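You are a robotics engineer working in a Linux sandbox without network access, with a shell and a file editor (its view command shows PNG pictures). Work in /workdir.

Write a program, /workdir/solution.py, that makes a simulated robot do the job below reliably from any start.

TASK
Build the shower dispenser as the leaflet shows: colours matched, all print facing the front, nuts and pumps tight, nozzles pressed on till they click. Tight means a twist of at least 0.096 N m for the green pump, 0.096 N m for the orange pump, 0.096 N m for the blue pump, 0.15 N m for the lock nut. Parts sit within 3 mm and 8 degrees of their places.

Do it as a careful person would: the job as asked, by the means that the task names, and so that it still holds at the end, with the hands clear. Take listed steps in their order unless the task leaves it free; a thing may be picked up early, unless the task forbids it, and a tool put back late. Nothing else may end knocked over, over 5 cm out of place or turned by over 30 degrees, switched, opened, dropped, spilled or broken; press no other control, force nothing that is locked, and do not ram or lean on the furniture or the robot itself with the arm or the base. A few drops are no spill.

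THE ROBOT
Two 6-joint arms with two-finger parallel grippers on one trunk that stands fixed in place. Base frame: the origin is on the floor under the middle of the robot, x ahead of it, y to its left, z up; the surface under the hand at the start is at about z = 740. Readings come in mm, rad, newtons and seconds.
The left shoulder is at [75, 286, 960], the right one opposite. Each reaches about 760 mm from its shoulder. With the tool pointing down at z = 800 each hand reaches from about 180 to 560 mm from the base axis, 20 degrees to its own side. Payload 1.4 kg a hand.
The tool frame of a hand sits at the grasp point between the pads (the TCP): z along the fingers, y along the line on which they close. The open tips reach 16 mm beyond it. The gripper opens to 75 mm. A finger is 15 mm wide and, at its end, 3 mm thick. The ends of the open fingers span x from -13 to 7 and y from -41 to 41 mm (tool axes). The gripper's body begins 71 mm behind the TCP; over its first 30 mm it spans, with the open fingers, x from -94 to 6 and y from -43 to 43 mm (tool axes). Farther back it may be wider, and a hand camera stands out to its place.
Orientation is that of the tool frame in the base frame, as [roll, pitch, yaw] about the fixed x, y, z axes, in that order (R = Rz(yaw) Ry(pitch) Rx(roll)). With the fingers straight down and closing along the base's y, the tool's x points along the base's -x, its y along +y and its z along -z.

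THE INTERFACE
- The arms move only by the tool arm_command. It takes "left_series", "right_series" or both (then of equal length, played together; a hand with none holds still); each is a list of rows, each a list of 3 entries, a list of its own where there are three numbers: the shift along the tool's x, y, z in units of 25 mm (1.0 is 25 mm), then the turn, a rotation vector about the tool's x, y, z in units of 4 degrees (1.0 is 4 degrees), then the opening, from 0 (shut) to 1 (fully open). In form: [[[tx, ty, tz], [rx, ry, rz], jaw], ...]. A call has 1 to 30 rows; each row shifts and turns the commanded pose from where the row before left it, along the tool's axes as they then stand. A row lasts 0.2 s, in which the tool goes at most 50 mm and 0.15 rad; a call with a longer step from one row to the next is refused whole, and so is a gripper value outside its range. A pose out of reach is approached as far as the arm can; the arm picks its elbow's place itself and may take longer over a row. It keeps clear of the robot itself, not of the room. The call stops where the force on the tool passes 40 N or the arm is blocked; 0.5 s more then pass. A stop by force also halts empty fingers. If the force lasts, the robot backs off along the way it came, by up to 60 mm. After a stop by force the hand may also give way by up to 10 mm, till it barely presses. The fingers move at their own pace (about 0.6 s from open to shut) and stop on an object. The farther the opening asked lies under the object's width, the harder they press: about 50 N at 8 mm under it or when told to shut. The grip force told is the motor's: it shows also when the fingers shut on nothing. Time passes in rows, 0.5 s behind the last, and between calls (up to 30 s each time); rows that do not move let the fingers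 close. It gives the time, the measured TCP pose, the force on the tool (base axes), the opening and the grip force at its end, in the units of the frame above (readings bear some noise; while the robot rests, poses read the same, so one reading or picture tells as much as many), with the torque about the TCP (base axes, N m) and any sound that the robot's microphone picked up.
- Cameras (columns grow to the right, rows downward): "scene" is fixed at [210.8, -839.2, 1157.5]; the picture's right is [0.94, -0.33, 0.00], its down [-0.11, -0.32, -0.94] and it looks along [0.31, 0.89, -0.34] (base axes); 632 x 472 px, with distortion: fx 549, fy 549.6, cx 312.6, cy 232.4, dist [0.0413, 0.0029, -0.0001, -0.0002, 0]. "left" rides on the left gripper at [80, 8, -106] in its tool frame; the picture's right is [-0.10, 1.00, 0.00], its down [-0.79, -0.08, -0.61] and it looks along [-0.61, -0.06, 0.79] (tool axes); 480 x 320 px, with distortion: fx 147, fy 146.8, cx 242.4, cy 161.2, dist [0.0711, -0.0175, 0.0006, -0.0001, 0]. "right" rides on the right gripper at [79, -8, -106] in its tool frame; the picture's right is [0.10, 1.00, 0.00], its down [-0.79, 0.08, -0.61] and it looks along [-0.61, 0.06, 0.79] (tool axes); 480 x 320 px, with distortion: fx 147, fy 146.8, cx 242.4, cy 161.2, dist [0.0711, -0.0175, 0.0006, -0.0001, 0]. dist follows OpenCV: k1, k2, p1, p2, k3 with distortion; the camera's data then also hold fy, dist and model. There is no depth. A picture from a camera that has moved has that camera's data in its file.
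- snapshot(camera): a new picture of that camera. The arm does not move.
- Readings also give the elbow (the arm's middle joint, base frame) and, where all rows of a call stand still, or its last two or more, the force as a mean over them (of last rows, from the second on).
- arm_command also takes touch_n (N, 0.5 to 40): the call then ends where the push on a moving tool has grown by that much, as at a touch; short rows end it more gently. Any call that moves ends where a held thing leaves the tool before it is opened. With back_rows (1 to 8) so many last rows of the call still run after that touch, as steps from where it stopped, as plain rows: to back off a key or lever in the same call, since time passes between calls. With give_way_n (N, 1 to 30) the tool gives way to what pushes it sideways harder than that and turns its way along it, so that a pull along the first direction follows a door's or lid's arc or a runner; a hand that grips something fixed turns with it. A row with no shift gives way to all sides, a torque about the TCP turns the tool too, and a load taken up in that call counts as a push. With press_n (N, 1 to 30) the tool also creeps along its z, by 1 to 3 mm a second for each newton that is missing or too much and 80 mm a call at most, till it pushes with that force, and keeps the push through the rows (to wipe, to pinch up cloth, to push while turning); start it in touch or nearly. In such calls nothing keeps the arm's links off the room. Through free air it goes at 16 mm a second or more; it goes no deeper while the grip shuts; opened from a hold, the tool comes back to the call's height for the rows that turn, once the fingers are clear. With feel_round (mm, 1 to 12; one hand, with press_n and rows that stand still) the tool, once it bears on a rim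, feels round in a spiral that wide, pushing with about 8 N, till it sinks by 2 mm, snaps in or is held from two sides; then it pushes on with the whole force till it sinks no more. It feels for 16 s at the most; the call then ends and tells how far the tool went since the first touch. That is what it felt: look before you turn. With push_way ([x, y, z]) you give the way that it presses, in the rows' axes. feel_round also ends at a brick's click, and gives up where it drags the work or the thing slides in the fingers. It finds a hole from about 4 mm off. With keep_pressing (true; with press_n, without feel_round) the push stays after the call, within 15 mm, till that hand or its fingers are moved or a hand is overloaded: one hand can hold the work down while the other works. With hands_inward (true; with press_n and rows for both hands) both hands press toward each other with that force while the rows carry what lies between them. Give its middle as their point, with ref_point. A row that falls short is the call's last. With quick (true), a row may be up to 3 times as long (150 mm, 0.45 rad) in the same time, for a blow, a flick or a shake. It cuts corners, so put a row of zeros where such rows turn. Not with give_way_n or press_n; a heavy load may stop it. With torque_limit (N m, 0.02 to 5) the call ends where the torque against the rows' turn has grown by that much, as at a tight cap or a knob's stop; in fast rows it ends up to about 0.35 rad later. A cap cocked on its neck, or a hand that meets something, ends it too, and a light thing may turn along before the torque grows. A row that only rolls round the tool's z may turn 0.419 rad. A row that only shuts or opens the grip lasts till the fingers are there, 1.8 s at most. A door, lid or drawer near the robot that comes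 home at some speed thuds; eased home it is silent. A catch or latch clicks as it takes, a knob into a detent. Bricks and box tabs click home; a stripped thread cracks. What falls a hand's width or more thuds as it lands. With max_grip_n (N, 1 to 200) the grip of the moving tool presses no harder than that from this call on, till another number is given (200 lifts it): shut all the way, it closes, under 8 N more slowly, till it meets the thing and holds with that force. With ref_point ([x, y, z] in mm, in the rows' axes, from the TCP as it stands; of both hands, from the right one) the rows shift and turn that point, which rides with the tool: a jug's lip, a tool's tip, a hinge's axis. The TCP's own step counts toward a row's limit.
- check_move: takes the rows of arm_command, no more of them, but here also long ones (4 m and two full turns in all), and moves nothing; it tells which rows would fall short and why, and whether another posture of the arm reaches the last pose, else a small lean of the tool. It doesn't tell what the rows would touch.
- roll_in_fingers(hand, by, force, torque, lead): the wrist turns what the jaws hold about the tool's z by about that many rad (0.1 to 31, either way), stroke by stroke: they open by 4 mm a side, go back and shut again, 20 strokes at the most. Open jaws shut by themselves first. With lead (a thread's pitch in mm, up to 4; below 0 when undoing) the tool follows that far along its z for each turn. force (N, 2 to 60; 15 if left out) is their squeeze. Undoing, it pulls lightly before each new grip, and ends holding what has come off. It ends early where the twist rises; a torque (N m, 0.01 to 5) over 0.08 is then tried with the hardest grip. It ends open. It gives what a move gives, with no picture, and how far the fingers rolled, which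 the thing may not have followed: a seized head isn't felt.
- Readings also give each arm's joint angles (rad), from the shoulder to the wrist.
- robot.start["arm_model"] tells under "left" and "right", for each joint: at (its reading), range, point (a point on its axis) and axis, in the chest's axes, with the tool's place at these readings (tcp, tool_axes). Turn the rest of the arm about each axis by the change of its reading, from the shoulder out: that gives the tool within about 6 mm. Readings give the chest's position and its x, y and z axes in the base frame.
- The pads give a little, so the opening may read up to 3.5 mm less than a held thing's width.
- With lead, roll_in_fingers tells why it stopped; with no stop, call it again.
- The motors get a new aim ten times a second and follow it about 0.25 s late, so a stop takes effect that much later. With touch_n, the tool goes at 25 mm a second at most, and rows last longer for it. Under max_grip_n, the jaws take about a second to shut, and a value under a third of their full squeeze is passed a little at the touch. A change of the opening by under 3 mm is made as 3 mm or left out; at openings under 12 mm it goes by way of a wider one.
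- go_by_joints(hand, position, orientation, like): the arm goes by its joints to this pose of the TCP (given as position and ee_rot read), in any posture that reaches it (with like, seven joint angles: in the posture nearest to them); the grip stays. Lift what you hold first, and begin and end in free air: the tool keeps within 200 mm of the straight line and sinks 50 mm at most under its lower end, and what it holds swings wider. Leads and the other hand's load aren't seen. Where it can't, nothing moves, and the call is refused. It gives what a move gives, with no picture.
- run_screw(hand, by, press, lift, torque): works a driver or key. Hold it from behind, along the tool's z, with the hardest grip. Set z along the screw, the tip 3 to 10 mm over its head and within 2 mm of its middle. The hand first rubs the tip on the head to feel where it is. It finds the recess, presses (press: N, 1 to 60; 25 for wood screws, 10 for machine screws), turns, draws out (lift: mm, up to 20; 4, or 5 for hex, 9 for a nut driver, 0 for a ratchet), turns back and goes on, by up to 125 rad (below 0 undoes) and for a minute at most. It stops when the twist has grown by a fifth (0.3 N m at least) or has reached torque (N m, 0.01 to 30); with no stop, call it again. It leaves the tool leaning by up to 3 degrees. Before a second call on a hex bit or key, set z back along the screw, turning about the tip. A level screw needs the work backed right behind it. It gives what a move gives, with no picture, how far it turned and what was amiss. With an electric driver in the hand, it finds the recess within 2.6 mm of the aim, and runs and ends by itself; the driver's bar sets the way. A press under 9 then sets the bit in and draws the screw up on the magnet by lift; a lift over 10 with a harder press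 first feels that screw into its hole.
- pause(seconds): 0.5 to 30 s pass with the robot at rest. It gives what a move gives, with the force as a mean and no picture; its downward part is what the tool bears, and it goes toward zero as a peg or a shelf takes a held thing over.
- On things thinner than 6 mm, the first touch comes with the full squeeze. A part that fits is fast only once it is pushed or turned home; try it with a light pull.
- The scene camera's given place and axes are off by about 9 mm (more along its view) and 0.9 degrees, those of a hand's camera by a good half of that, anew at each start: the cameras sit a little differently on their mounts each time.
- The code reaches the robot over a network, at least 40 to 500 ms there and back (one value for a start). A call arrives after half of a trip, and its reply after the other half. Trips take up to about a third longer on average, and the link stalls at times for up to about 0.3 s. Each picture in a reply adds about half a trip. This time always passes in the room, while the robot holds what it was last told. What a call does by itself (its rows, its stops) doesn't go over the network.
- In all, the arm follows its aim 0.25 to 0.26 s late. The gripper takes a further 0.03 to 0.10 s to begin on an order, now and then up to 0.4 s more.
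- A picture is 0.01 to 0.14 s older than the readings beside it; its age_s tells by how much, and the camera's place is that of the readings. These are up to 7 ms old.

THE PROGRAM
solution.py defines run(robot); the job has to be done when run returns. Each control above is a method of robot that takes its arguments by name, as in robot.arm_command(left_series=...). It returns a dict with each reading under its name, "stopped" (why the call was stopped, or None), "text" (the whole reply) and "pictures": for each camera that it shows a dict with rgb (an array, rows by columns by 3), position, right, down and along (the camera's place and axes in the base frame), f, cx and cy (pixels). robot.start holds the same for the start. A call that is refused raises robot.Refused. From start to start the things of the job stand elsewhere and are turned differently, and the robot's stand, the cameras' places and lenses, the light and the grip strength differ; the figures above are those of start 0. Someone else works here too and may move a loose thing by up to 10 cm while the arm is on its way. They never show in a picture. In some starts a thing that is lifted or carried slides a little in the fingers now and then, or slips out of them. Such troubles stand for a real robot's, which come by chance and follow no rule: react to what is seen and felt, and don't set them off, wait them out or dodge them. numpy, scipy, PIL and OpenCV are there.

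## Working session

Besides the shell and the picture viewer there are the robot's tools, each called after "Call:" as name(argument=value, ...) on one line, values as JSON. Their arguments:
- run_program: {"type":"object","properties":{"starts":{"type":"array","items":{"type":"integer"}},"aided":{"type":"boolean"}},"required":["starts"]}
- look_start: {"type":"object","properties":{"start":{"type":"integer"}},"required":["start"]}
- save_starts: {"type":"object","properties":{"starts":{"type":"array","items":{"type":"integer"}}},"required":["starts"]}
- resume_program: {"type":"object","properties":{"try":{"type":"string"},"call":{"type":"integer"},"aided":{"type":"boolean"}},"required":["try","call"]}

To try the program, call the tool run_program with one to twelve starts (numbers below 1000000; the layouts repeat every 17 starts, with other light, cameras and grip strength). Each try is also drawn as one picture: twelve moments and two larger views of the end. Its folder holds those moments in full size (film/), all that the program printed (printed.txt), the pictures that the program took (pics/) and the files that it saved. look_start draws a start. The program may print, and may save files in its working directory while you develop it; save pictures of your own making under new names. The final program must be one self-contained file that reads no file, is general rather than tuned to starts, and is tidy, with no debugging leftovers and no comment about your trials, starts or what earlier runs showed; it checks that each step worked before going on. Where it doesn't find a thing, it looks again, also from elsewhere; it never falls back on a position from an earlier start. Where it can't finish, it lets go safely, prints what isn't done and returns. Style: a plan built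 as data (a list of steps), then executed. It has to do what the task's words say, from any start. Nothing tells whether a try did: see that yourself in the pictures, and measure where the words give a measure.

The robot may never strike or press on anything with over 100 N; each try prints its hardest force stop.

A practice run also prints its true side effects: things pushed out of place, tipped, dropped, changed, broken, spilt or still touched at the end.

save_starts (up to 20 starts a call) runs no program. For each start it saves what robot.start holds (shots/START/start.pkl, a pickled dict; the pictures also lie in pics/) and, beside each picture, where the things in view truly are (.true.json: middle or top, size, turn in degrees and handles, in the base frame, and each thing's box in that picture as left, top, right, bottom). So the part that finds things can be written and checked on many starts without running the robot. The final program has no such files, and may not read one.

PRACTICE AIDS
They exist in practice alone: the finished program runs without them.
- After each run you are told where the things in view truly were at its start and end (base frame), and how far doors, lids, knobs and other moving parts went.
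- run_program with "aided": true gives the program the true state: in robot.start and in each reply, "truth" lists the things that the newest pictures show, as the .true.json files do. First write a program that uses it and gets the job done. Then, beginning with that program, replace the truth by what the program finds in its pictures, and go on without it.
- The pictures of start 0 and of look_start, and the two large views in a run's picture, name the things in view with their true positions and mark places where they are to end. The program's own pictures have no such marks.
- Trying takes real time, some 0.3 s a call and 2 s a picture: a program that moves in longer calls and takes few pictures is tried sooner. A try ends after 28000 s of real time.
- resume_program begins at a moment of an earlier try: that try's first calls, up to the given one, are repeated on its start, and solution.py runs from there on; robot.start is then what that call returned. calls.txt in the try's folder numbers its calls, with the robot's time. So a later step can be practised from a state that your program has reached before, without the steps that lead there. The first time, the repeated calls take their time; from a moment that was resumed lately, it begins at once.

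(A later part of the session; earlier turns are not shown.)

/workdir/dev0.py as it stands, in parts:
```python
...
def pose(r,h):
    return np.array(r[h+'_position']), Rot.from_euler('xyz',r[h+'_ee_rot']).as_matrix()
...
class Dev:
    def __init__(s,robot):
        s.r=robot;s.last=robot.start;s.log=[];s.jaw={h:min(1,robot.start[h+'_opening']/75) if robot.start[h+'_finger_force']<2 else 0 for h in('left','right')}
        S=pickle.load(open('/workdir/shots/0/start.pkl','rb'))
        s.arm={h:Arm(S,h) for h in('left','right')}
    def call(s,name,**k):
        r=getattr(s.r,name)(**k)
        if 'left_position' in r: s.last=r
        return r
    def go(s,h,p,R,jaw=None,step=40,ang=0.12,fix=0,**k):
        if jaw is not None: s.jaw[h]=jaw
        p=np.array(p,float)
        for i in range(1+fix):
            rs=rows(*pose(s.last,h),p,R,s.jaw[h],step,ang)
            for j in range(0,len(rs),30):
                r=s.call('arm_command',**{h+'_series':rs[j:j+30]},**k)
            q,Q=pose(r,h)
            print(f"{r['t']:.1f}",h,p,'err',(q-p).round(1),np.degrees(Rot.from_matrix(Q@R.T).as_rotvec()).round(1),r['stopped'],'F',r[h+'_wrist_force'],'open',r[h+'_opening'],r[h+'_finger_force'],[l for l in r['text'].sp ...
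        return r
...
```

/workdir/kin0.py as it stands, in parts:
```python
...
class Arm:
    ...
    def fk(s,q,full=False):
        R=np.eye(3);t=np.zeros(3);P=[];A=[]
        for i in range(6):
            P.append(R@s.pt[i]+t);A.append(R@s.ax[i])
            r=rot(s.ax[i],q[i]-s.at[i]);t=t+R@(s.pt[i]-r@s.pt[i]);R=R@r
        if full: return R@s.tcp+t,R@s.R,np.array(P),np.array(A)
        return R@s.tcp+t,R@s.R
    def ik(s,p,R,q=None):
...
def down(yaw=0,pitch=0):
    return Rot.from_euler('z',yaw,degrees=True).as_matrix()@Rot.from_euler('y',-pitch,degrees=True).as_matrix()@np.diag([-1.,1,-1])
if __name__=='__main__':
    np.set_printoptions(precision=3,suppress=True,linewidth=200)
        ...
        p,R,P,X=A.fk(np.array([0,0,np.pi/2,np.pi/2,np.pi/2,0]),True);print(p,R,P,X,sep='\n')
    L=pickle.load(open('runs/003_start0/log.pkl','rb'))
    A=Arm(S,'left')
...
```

Call:
run_program(starts=[0], aided=true)

```text
start 0: the program ran to its end; ended at 44 s after 43 calls; force stops 0; side effects: none; picture: runs/004_start0/film.png
truly, at the start (base frame, mm): dispenser stand middle [494.0, -27.0, 806.0], turned 118.0 degrees; green flask middle [272.0, 368.0, 805.0], turned -168.0 degrees; green nameplate middle [400.0, 155.0, 758.0], turned -90.0 degrees; orange flask middle [558.0, 228.0, 805.0], turned 85.0 degrees; orange nameplate middle [400.0, 305.0, 758.0], turned -90.0 degrees; blue flask middle [300.0, 276.0, 805.0], turned 62.0 degrees; blue nameplate middle [400.0, 230.0, 758.0], turned -90.0 degrees; lock bar middle [325.0, -50.0, 753.0], turned -90.0 degrees; green pump middle [555.0, -375.0, 817.0], turned -90.0 degrees; green nozzle middle [463.0, -318.0, 749.0], turned -90.0 degrees; orange pump middle [555.0, -265.0,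 817.0], turned -90.0 degrees; orange nozzle middle [473.0, -382.0, 749.0], turned -128.0 degrees; blue pump middle [555.0, -320.0, 817.0], turned -90.0 degrees; blue nozzle middle [485.0, -191.0, 749.0], turned 54.0 degrees; lock nut middle [354.0, -227.0, 748.0], turned -84.0 degrees; lock nut middle [405.0, -246.0, 748.0], turned -120.0 degrees
truly, at the end (base frame, mm): dispenser stand middle [494.0, -27.0, 806.0], turned 118.0 degrees; green flask middle [272.0, 368.0, 805.0], turned -168.0 degrees; green nameplate middle [400.0, 155.0, 758.0], turned -90.0 degrees; orange flask middle [558.0, 228.0, 805.0], turned 85.0 degrees; orange nameplate middle [400.0, 305.0, 758.0], turned -90.0 degrees; blue flask middle [300.0, 276.0, 805.0], turned 62.0 degrees; blue nameplate middle [400.0, 230.0, 758.0], turned -90.0 degrees; lock bar middle [325.0, -50.0, 753.0], turned -90.0 degrees; green pump middle [555.0, -375.0, 817.0], turned -93.0 degrees; green nozzle middle [463.0, -318.0, 749.0], turned -90.0 degrees; orange pump middle [556.0, -266.0, 817.0], turned -67.0 degrees; orange nozzle middle [473.0, -382.0, 749.0], turned -128.0 degrees; blue pump middle [555.0, -320.0, 817.0], turned -90.0 degrees; blue nozzle middle [485.0, -191.0, 749.0], turned 54.0 degrees; lock nut middle [354.0, -227.0, 748.0], turned -84.0 degrees; lock nut middle [405.0, -246.0, 748.0], turned -120.0 degrees
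1.8 left [ 300.  300. 1000.] err [ 0.5  1.  -0.7] [0.6 0.2 0.1] None F [0.2, -1.4, -0.2] open 75.0 0.0 []
3.6 right [340. -50. 900.] err [-2.5 -1.1  3.7] [0.6 0.1 0.3] None F [-4.3, -3.9, -1.6] open 75.0 0.0 []
5.1 right [360. -50. 800.] err [ 3.5  1.7 -0.2] [ 0.4 -0.6 -0.4] None F [-0.3, 0.6, 1.6] open 75.0 0.1 []
6.9 right [ 380. -235.  790.] err [-4.9  2.8 -5.5] [-0.9  1.2 -0.2] None F [2.6, -0.1, -1.5] open 75.0 0.1 []
8.5 right [ 470. -330.  800.] err [-27.9  15.5  17.4] [1.5 5.3 1.3] None F [-9.8, 5.5, 4.3] open 74.5 0.2 []
9.9 right [ 470. -330.  920.] err [ 20.3 -11.2 -15. ] [-1.3 -5.4 -1. ] None F [6.0, -1.3, -0.2] open 75.0 0.0 []
11.2 right [ 555. -320.  920.] err [ 0.3 -6.7  9.8] [-0.5 -0.7 -0. ] None F [-8.4, 0.4, -2.1] open 75.0 0.2 []
13.4 right [ 470. -100.  930.] err [7.7 0.8 1.6] [ 0.7 -1.7 -0. ] None F [-7.5, -4.2, -3.6] open 75.0 0.1 []
14.6 right [494. -27. 920.] err [0.7 0.9 6.7] [ 0.7 -0.7 -0.1] None F [-0.9, -1.4, 0.3] open 75.0 0.0 []
16.1 right [494. -27. 830.] err [-10.9  -3.4  -8.5] [-0.8  2.2 -0. ] None F [4.0, 2.3, -0.1] open 75.0 0.0 []
17.6 right [494. -27. 930.] err [ -0.8   1.1 -10.5] [-0.6  1.4 -0.1] None F [-4.8, -2.6, -1.9] open 75.0 0.1 []
21.0 right [494. -27. 930.] err [-0.3 -0.7  1.1] [-0.1  0.  -0.2] None F [3.6, 1.8, 0.0] open 75.0 0.1 []
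22.3 right [494. -27. 900.] err [ 5.3  3.3 12. ] [ 1. -2.  0.] None F [-5.2, -4.7, -2.3] open 75.0 0.1 []
26.7 right [ 300. -300.  980.] err [ 2.7 -2.4 -1.1] [-1.   0.9  0.8] None F [1.8, 0.3, 1.2] open 75.0 0.1 []
28.2 left [400. 200. 950.] err [-3.   2.1  2.9] [-0.1 -0.1 -0.1] None F [-5.4, 2.5, -2.1] open 75.0 0.1 []
30.0 left [400. 155. 800.] err [ 7.9 -4.5  5.1] [-0.7 -0.7 -0.3] None F [0.0, 1.1, 1.6] open 75.0 0.1 []
31.8 left [390. 155. 800.] err [-5.9  1.2 -7.5] [0.8 1.3 0.1] None F [2.8, -2.1, -1.8] open 75.0 0.0 []
33.6 left [400. 155. 900.] err [-4.5 -0.7  5.1] [-1.  -1.   0.1] None F [-4.4, 1.5, -0.8] open 75.0 0.0 []
37.2 left [450. 155. 900.] err [ 3.6  1.2 -1. ] [0.1 0.1 0.3] None F [2.1, -0.8, 0.9] open 75.0 0.1 []
38.8 left [410. 155. 820.] err [-0.6  3.6 -5.9] [ 0.5  0.9 -0.3] None F [4.3, -1.8, -0.9] open 75.0 0.1 []
40.2 left [410. 155. 920.] err [-3.6 -1.6 -1.9] [ 0.2  0.3 -0.1] None F [2.1, -0.4, -0.9] open 75.0 0.1 []
43.9 left [558. 228. 920.] err [ 1.2 -2.8  9.2] [-0.5 -1.5 -0.4] None F [-6.9, 1.8, -2.3] open 75.0 0.0 []
```

```bash
cd /workdir; cat > mont.py <<'E'
import sys,pickle,cv2,numpy as np
def mont(ims,cols,scale=1,out='v/m.png',labels=None):
    ims=[cv2.resize(i,None,fx=scale,fy=scale,interpolation=cv2.INTER_CUBIC) for i in ims]
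    H=max(i.shape[0] for i in ims);W=max(i.shape[1] for i in ims)
    rows=(len(ims)+cols-1)//cols
    M=np.zeros((rows*H,cols*W,3),np.uint8)
    for k,i in enumerate(ims):
        i=i.copy()
        if labels is not None: cv2.putText(i,str(labels[k]),(4,16),0,.55,(0,255,255),1,cv2.LINE_AA)
        M[k//cols*H:k//cols*H+i.shape[0],k%cols*W:k%cols*W+i.shape[1]]=i
    cv2.imwrite(out,M)
if __name__=='__main__':
    L=pickle.load(open(sys.argv[1]+'/log.pkl','rb'))
    idx=eval(sys.argv[2]);cols=int(sys.argv[3]);sc=float(sys.argv[4])
    crop=eval(sys.argv[5]) if len(sys.argv)>5 else None
    ims=[L[i]['pic']['rgb'][...,::-1] for i in idx]
    if crop: ims=[i[crop[1]:crop[3],crop[0]:crop[2]] for i in ims]
    mont(ims,cols,sc,labels=list(idx))
E
python3 mont.py runs/004_start0 "range(0,6)" 2 2; cp v/m.png v/a.png;  python3 mont.py runs/004_start0 "range(6,12)" 2 2;  cp v/m.png v/b.png; python3 mont.py runs/004_start0 "[12,13,14,16,17,19]" 2 2
```

```text
(no output)
```

View /workdir/v/a.png

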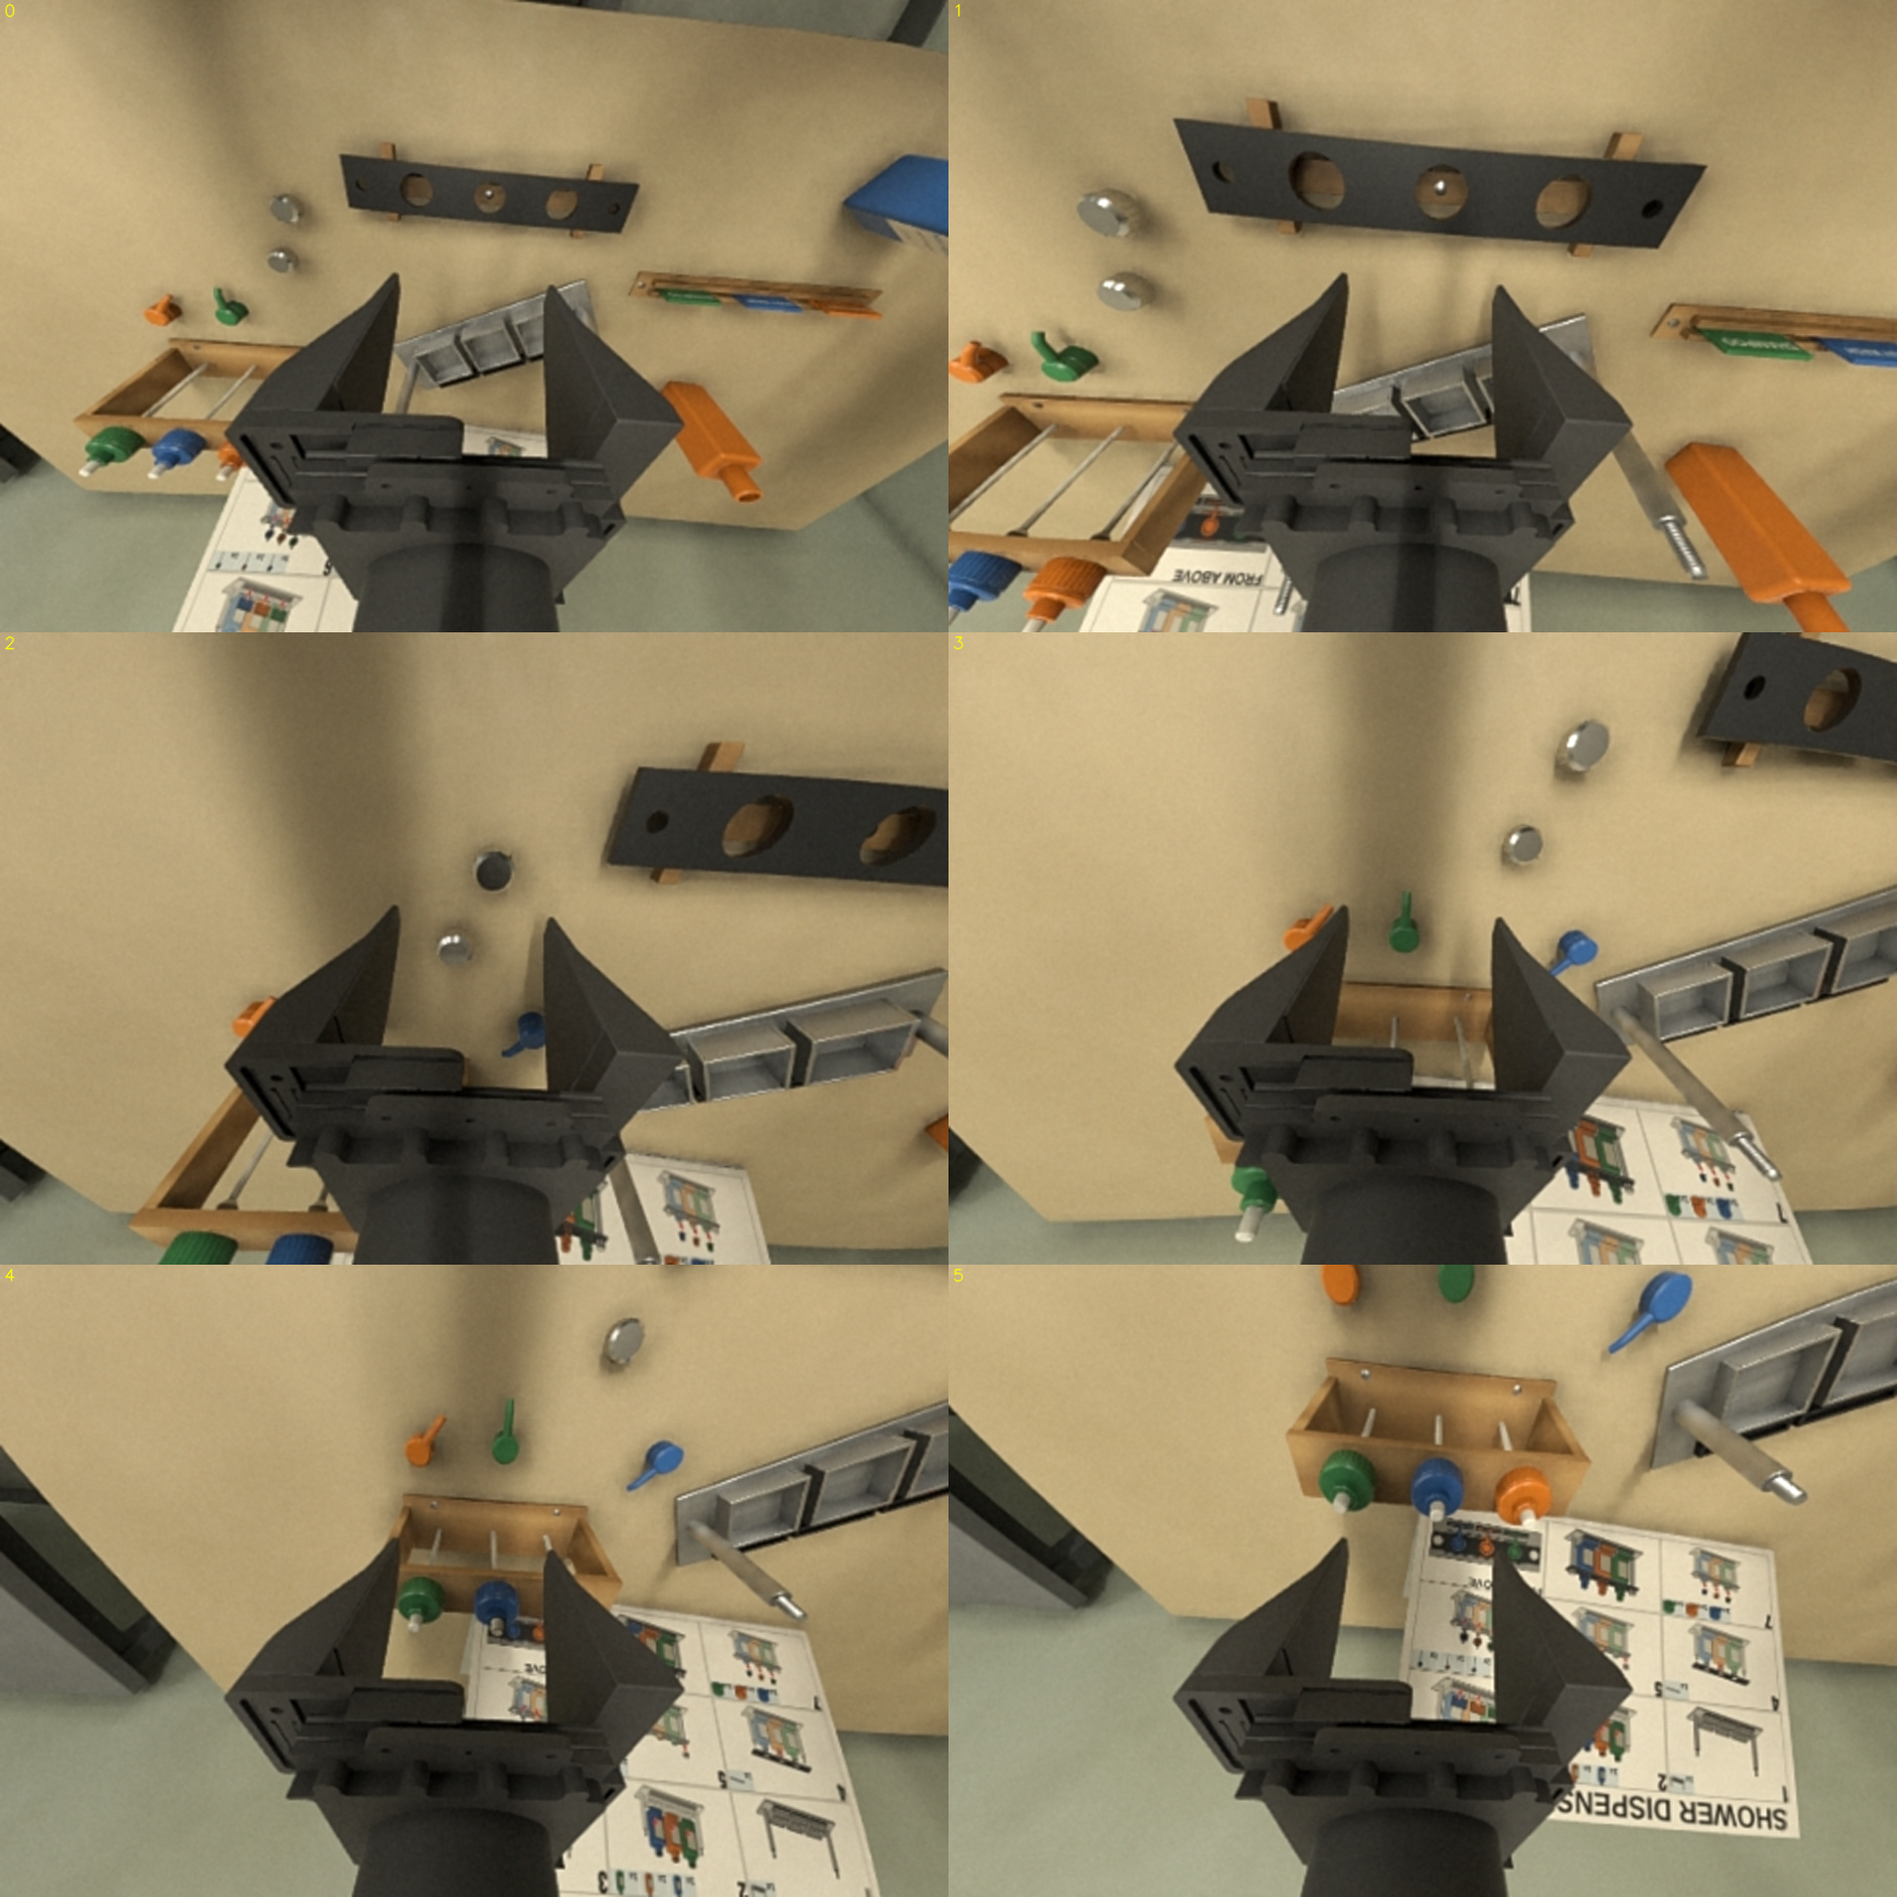

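View /workdir/v/b.png

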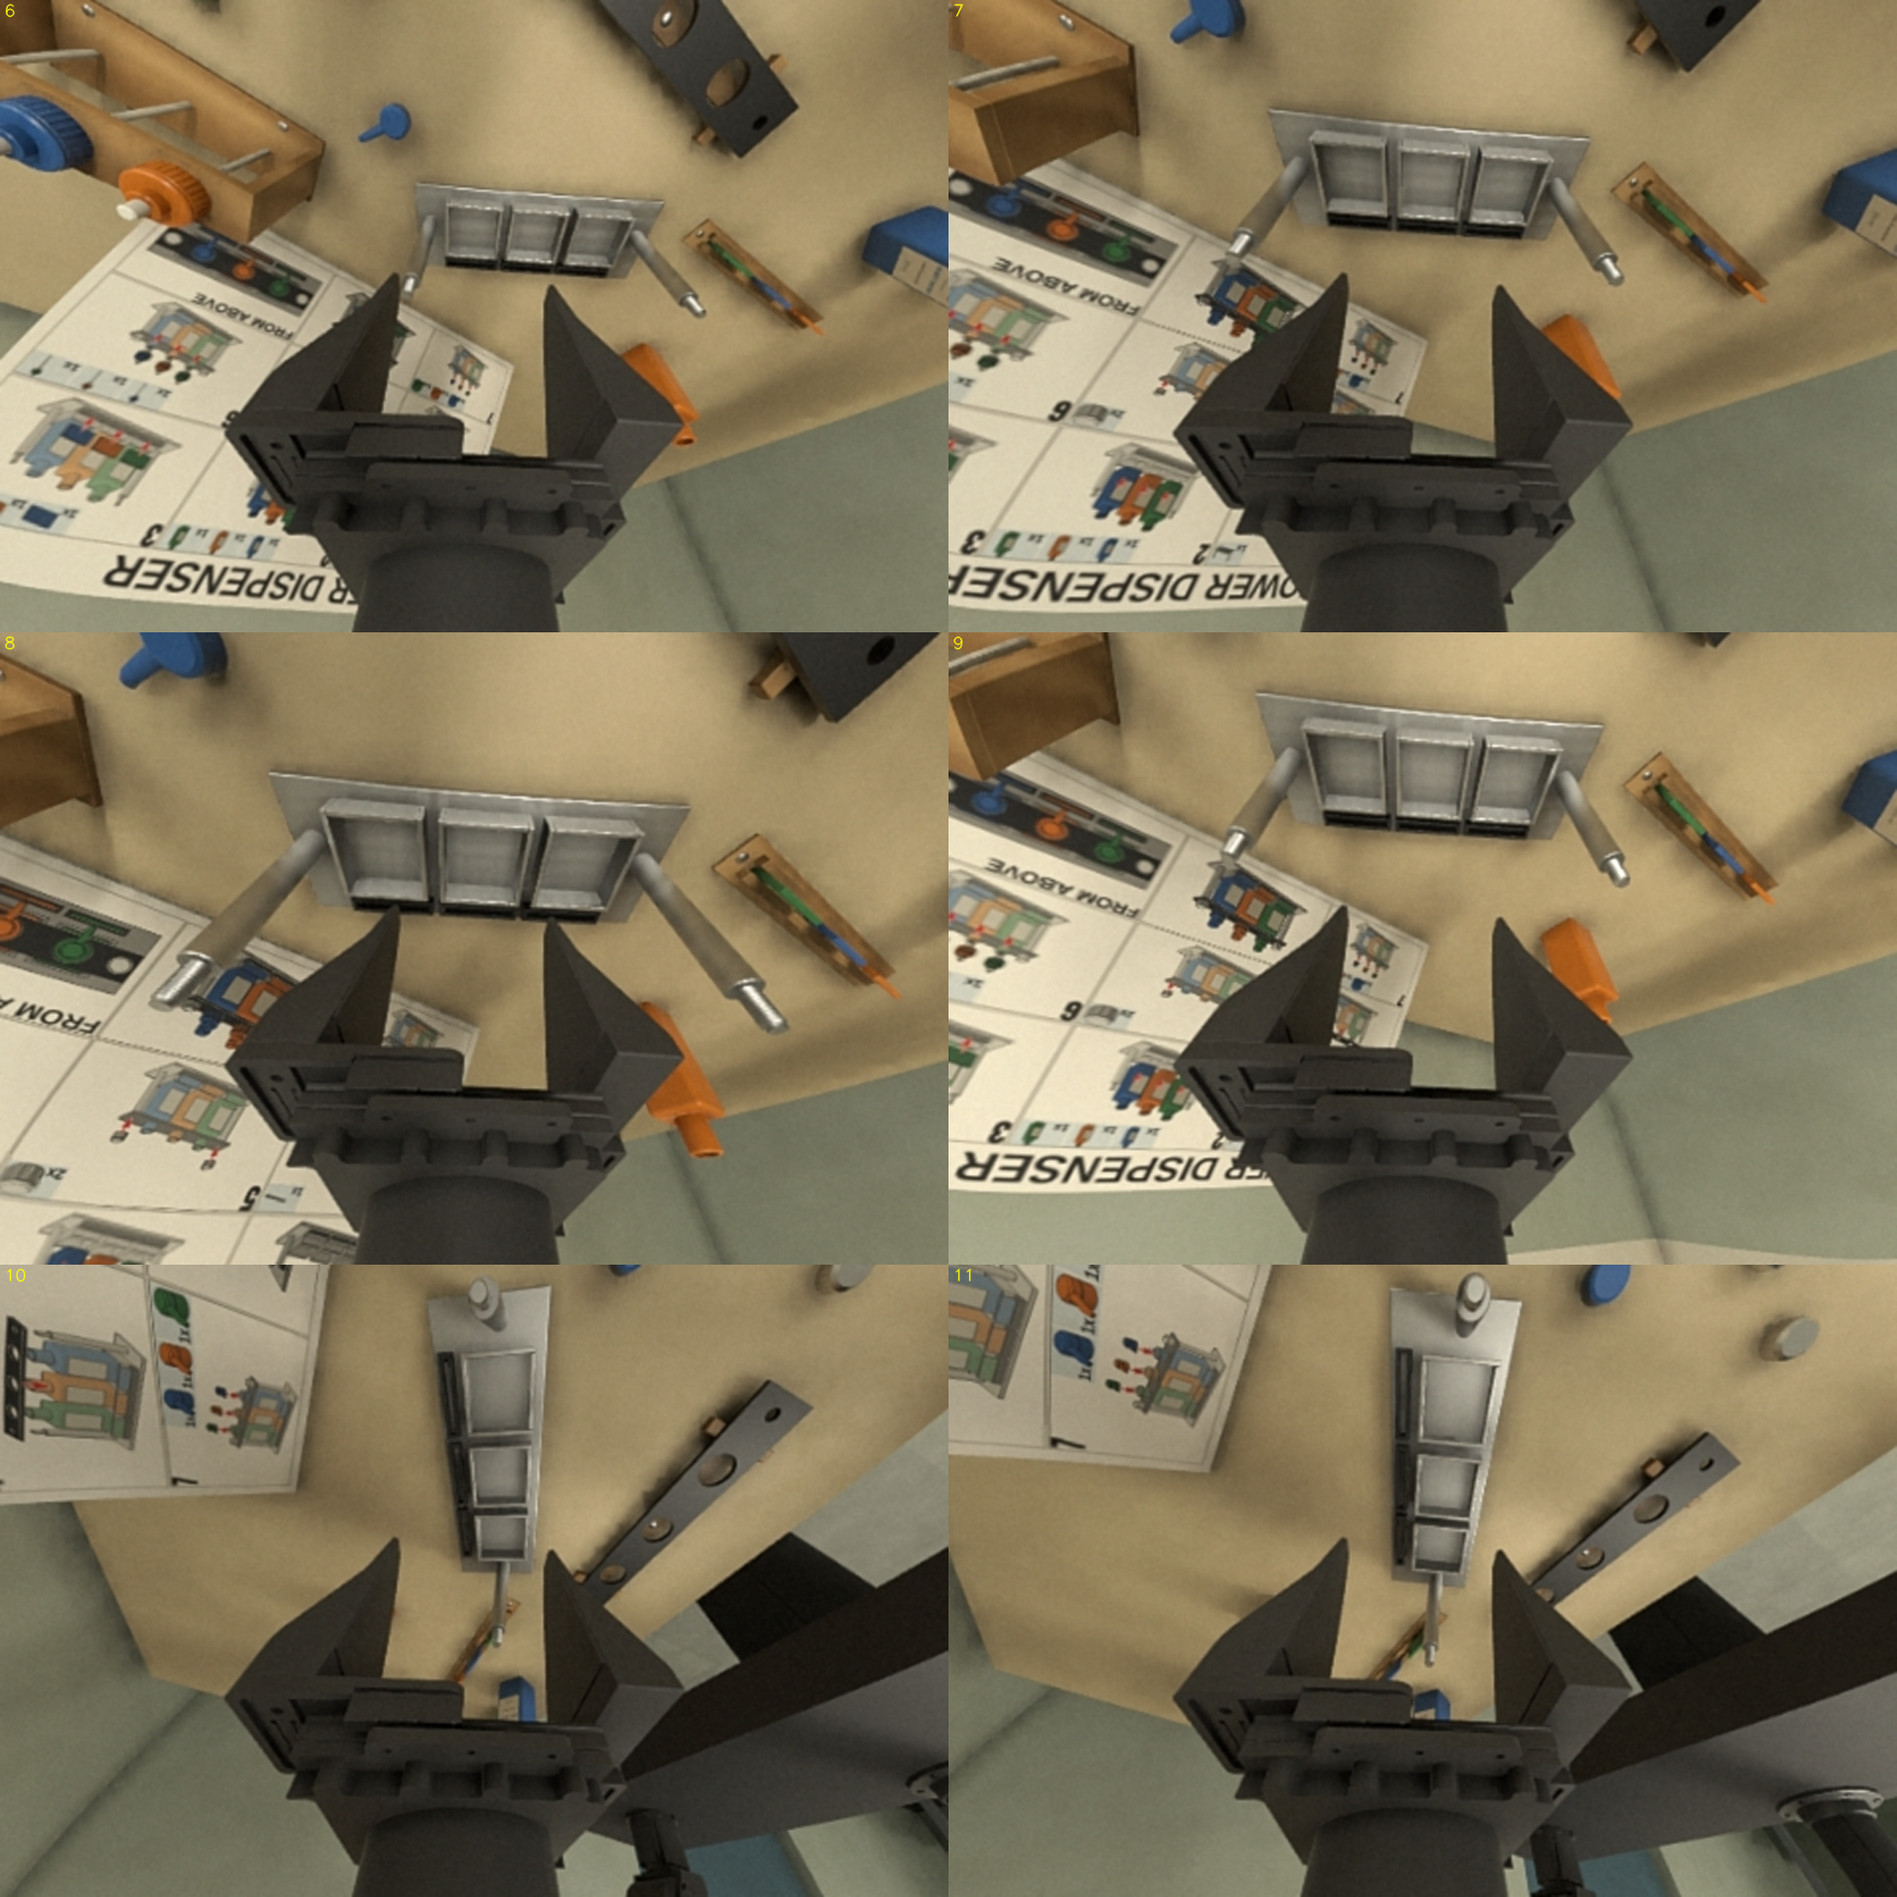

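View /workdir/v/m.png

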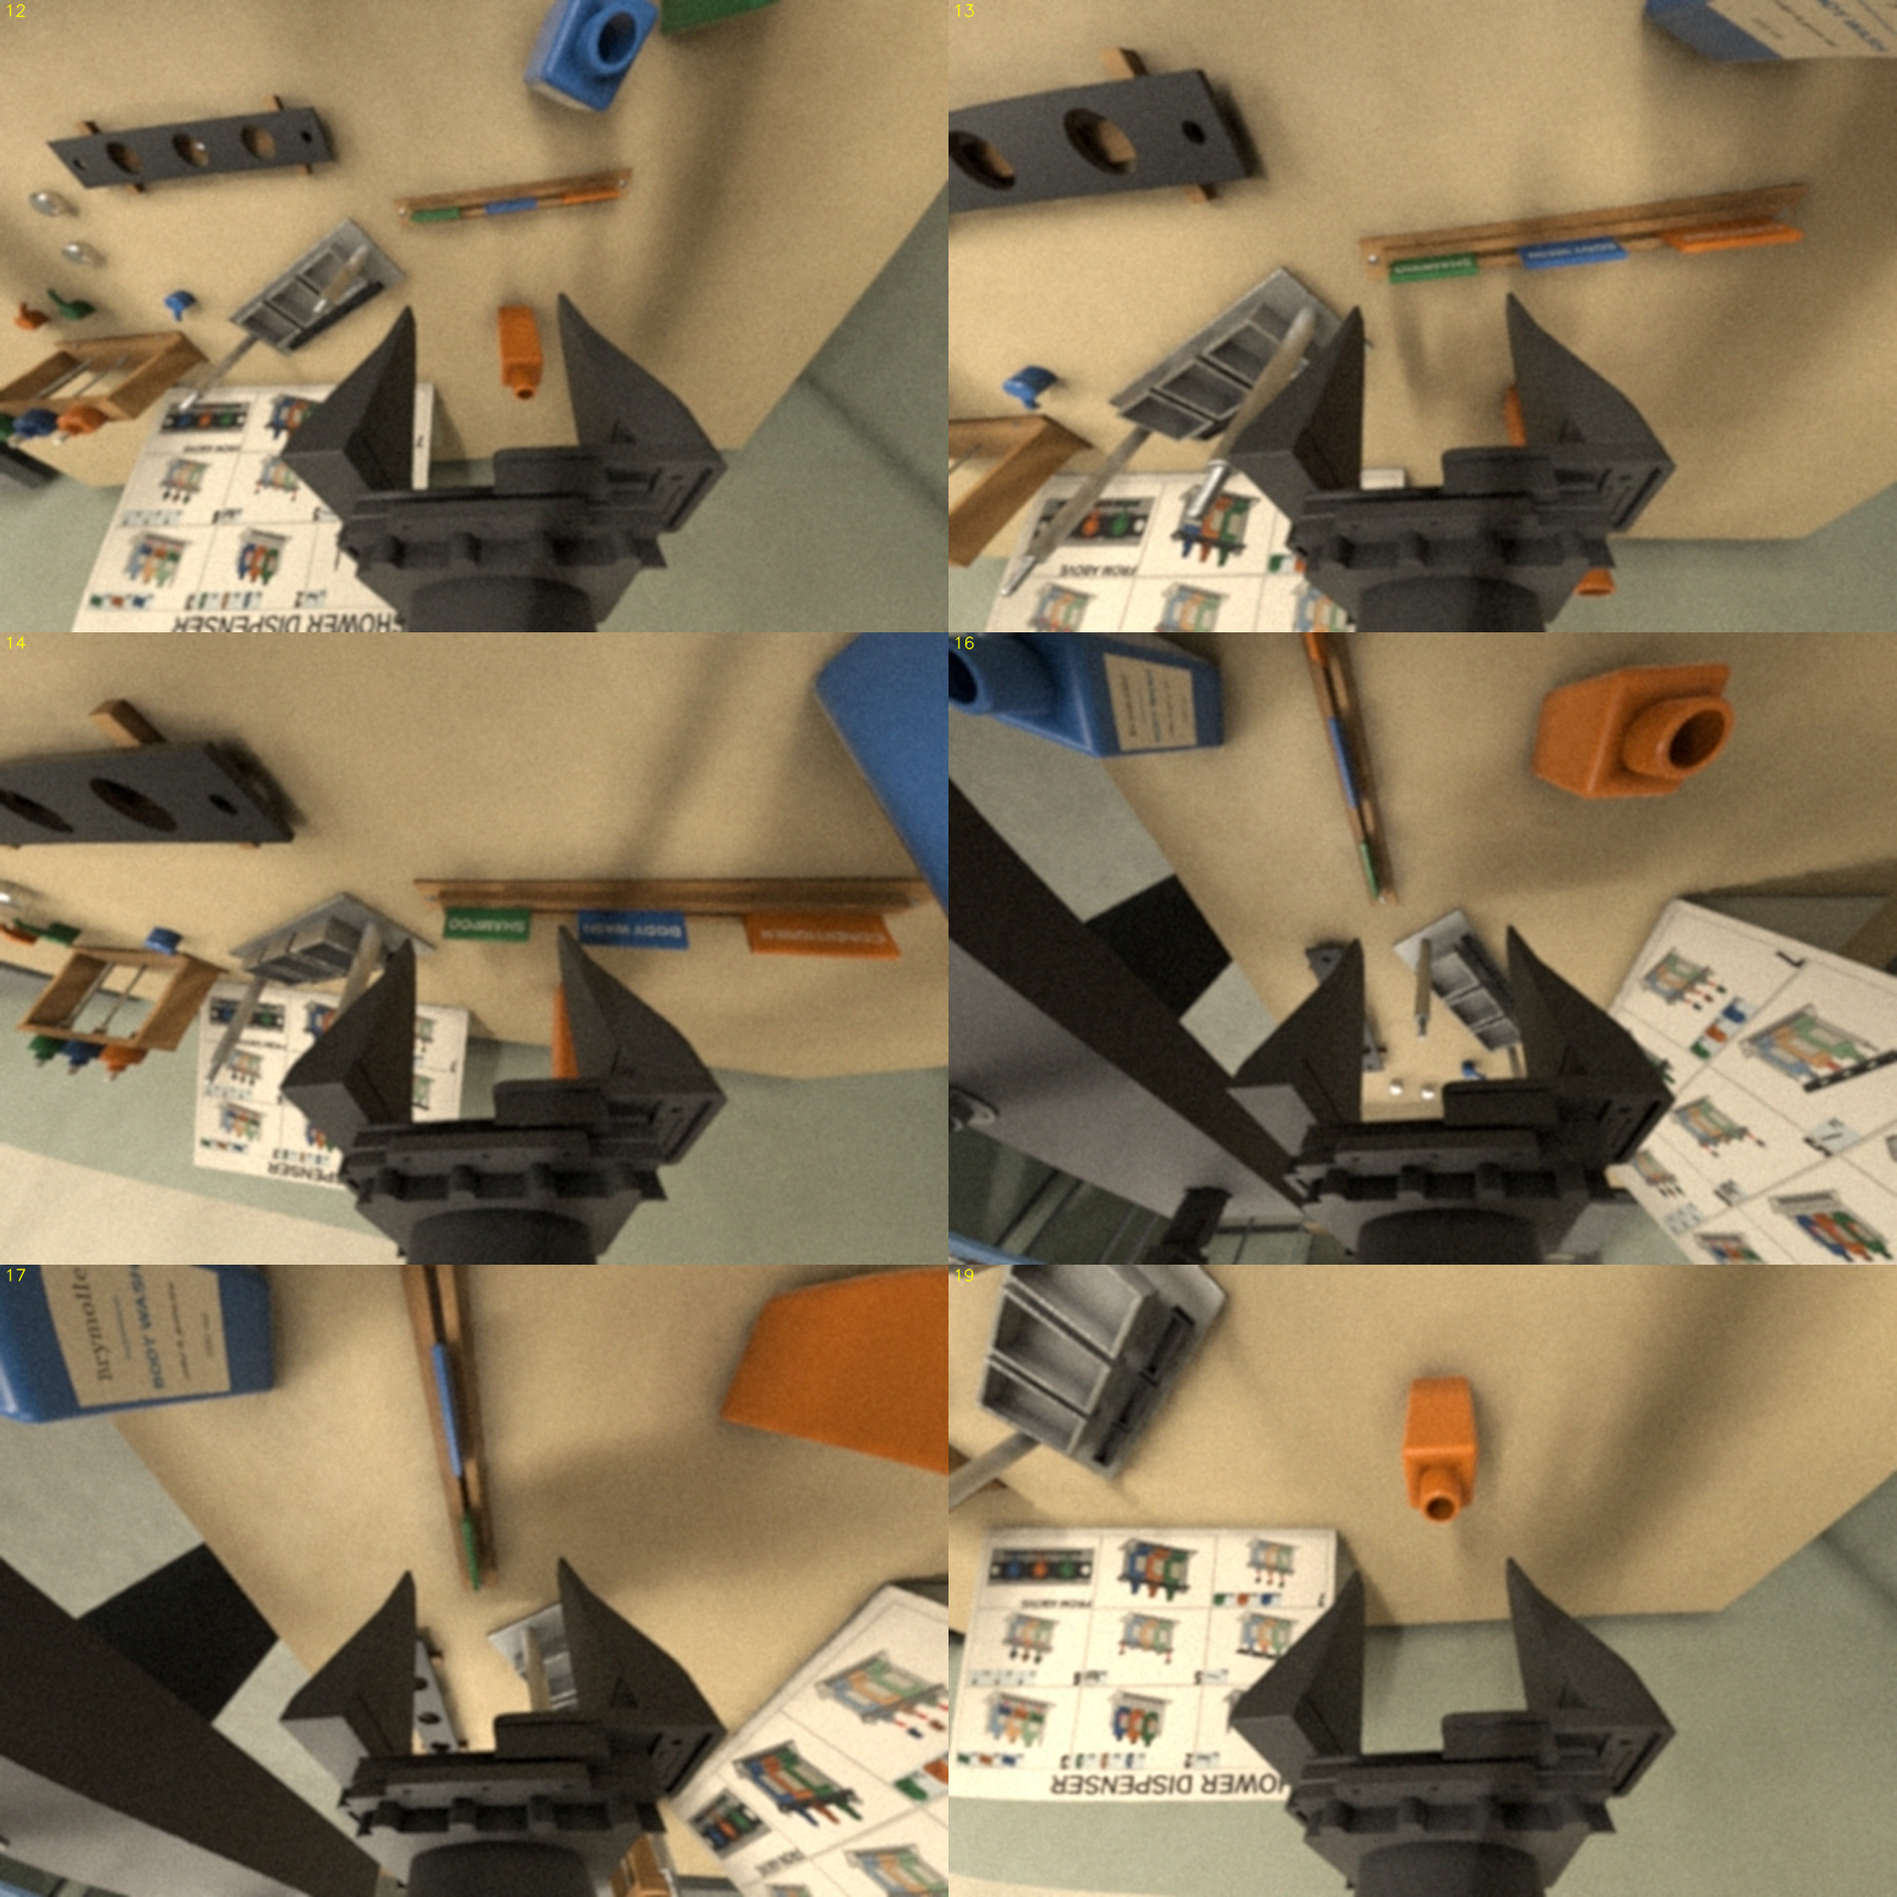

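```bash
cd /workdir; python3 - <<'E'
s=open('dev0.py').read()
s=s.replace("        S=pickle.load","        s.cmd={h:pose(robot.start,h) for h in('left','right')};s.mv=[];s.quiet=False\n        S=pickle.load")
s=s.replace("rs=rows(*pose(s.last,h),p,R,s.jaw[h],step,ang)","rs=rows(*s.cmd[h],p,R,s.jaw[h],step,ang);s.cmd[h]=(p,R)")
s=s.replace("            print(f\"{r['t']:.1f}\"","            s.mv.append((h,p,R,{k:v for k,v in r.items() if k not in('pictures','truth')}))\n            if not s.quiet: print(f\"{r['t']:.1f}\"")
s+='''
    def path(s,h,poses,jaw=None,**k):
        if jaw is not None: s.jaw[h]=jaw
        rs=[]
        for p,R in poses:
            rs+=rows(*s.cmd[h],p,R,s.jaw[h]);s.cmd[h]=(p,R)
        r=s.call('arm_command',**{h+'_series':rs},**k)
        s.mv.append((h,p,R,{k:v for k,v in r.items() if k not in('pictures','truth')}))
        return r
    def save(s): pickle.dump(s.mv,open('mv.pkl','wb'))
'''
open('dev0.py','w').write(s)
E
cat > solution.py <<'E'
import sys; sys.path.insert(0,'/workdir')
from dev0 import *
def run(robot):
    d=Dev(robot);d.quiet=True
    h='left'
    d.go('right',[280,-330,990],down())
    p=np.array([400,100,920.]);R=down(-30)
    d.go(h,p,R)
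    for ax in range(3):
        for s in [1.5]*8+[-1.5]*12+[1.5]*4:
            p=p+np.eye(3)[ax]*s;d.go(h,p,R)
    d.call('pause',seconds=10);d.go(h,p,R)
    rng=np.random.default_rng(0)
    A=d.arm[h]
    for k in range(8):
        p=np.array([400,100,920.])+rng.normal(size=3)*[20,30,10]
        d.go(h,p,R)
        q=A.ik(p,R)
        d.path(h,[A.fk(q+a*np.ones(6)) for a in(.02,.02,-.014,-.014,.01,.01,-.007,-.007,.005,.005,-.003,-.003,0)])
    d.save()
E
```

```text
(no output)
```

Call:
run_program(starts=[1,16])

```text
start 1: the program ran to its end; ended at 115 s after 92 calls; force stops 0; side effects: none; picture: runs/005_start1/film.png
truly, at the start (base frame, mm): dispenser stand middle [417.0, -165.0, 806.0], turned -76.0 degrees; green flask middle [554.0, -209.0, 805.0], turned 7.0 degrees; green nameplate middle [350.0, 55.0, 758.0], turned -90.0 degrees; orange flask middle [240.0, 94.0, 805.0], turned 19.0 degrees; orange nameplate middle [350.0, 205.0, 758.0], turned -90.0 degrees; blue flask middle [527.0, 4.0, 805.0], turned -170.0 degrees; blue nameplate middle [350.0, 130.0, 758.0], turned -90.0 degrees; lock bar middle [275.0, -150.0, 753.0], turned -90.0 degrees; green pump middle [505.0, -475.0, 817.0], turned -90.0 degrees; green nozzle middle [304.0, -366.0, 749.0], turned -94.0 degrees; orange pump middle [505.0, -365.0, 817.0], turned -90.0 degrees; orange nozzle middle [387.0, -435.0, 749.0], turned -98.0 degrees; blue pump middle [505.0, -420.0, 817.0], turned -90.0 degrees; blue nozzle middle [384.0, -343.0, 749.0], turned -86.0 degrees; lock nut middle [283.0, -305.0, 748.0], turned -117.0 degrees; lock nut middle [230.0, -377.0, 748.0], turned -113.0 degrees
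truly, at the end (base frame, mm): dispenser stand middle [417.0, -165.0, 806.0], turned -76.0 degrees; green flask middle [554.0, -209.0, 805.0], turned 7.0 degrees; green nameplate middle [350.0, 55.0, 758.0], turned -90.0 degrees; orange flask middle [240.0, 94.0, 805.0], turned 19.0 degrees; orange nameplate middle [350.0, 205.0, 758.0], turned -90.0 degrees; blue flask middle [527.0, 4.0, 805.0], turned -170.0 degrees; blue nameplate middle [350.0, 130.0, 758.0], turned -90.0 degrees; lock bar middle [275.0, -150.0, 753.0], turned -90.0 degrees; green pump middle [505.0, -475.0, 817.0], turned -90.0 degrees; green nozzle middle [304.0, -366.0, 749.0], turned -94.0 degrees; orange pump middle [505.0, -365.0, 817.0], turned -90.0 degrees; orange nozzle middle [387.0, -435.0, 749.0], turned -98.0 degrees; blue pump middle [505.0, -420.0, 817.0], turned -90.0 degrees; blue nozzle middle [384.0, -343.0, 749.0], turned -86.0 degrees; lock nut middle [283.0, -305.0, 748.0], turned -117.0 degrees; lock nut middle [230.0, -377.0, 748.0], turned -113.0 degrees

start 16: the program ran to its end; ended at 117 s after 92 calls; force stops 0; side effects: none; picture: runs/005_start16/film.png
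truly, at the start (base frame, mm): dispenser stand middle [371.0, -42.0, 806.0], turned -93.0 degrees; green flask middle [240.0, 227.0, 805.0], turned -165.0 degrees; green nameplate middle [350.0, 155.0, 758.0], turned -90.0 degrees; orange flask middle [549.0, 60.0, 805.0], turned 164.0 degrees; orange nameplate middle [350.0, 305.0, 758.0], turned -90.0 degrees; blue flask middle [452.0, 330.0, 805.0], turned -28.0 degrees; blue nameplate middle [350.0, 230.0, 758.0], turned -90.0 degrees; lock bar middle [275.0, -50.0, 753.0], turned -90.0 degrees; green pump middle [505.0, -375.0, 817.0], turned -90.0 degrees; green nozzle middle [438.0, -222.0, 749.0], turned -97.0 degrees; orange pump middle [505.0, -265.0, 817.0], turned -90.0 degrees; orange nozzle middle [314.0, -314.0, 749.0], turned -55.0 degrees; blue pump middle [505.0, -320.0, 817.0], turned -90.0 degrees; blue nozzle middle [522.0, -179.0, 749.0], turned 88.0 degrees; lock nut middle [236.0, -226.0, 748.0], turned -110.0 degrees; lock nut middle [319.0, -231.0, 748.0], turned -125.0 degrees
truly, at the end (base frame, mm): dispenser stand middle [371.0, -42.0, 806.0], turned -93.0 degrees; green flask middle [240.0, 227.0, 805.0], turned -165.0 degrees; green nameplate middle [350.0, 155.0, 758.0], turned -90.0 degrees; orange flask middle [549.0, 60.0, 805.0], turned 164.0 degrees; orange nameplate middle [350.0, 305.0, 758.0], turned -90.0 degrees; blue flask middle [452.0, 330.0, 805.0], turned -28.0 degrees; blue nameplate middle [350.0, 230.0, 758.0], turned -90.0 degrees; lock bar middle [275.0, -50.0, 753.0], turned -90.0 degrees; green pump middle [505.0, -375.0, 817.0], turned -90.0 degrees; green nozzle middle [438.0, -222.0, 749.0], turned -97.0 degrees; orange pump middle [505.0, -265.0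, 817.0], turned -90.0 degrees; orange nozzle middle [314.0, -314.0, 749.0], turned -55.0 degrees; blue pump middle [505.0, -320.0, 817.0], turned -90.0 degrees; blue nozzle middle [522.0, -179.0, 749.0], turned 88.0 degrees; lock nut middle [236.0, -226.0, 748.0], turned -110.0 degrees; lock nut middle [319.0, -231.0, 748.0], turned -125.0 degrees
```

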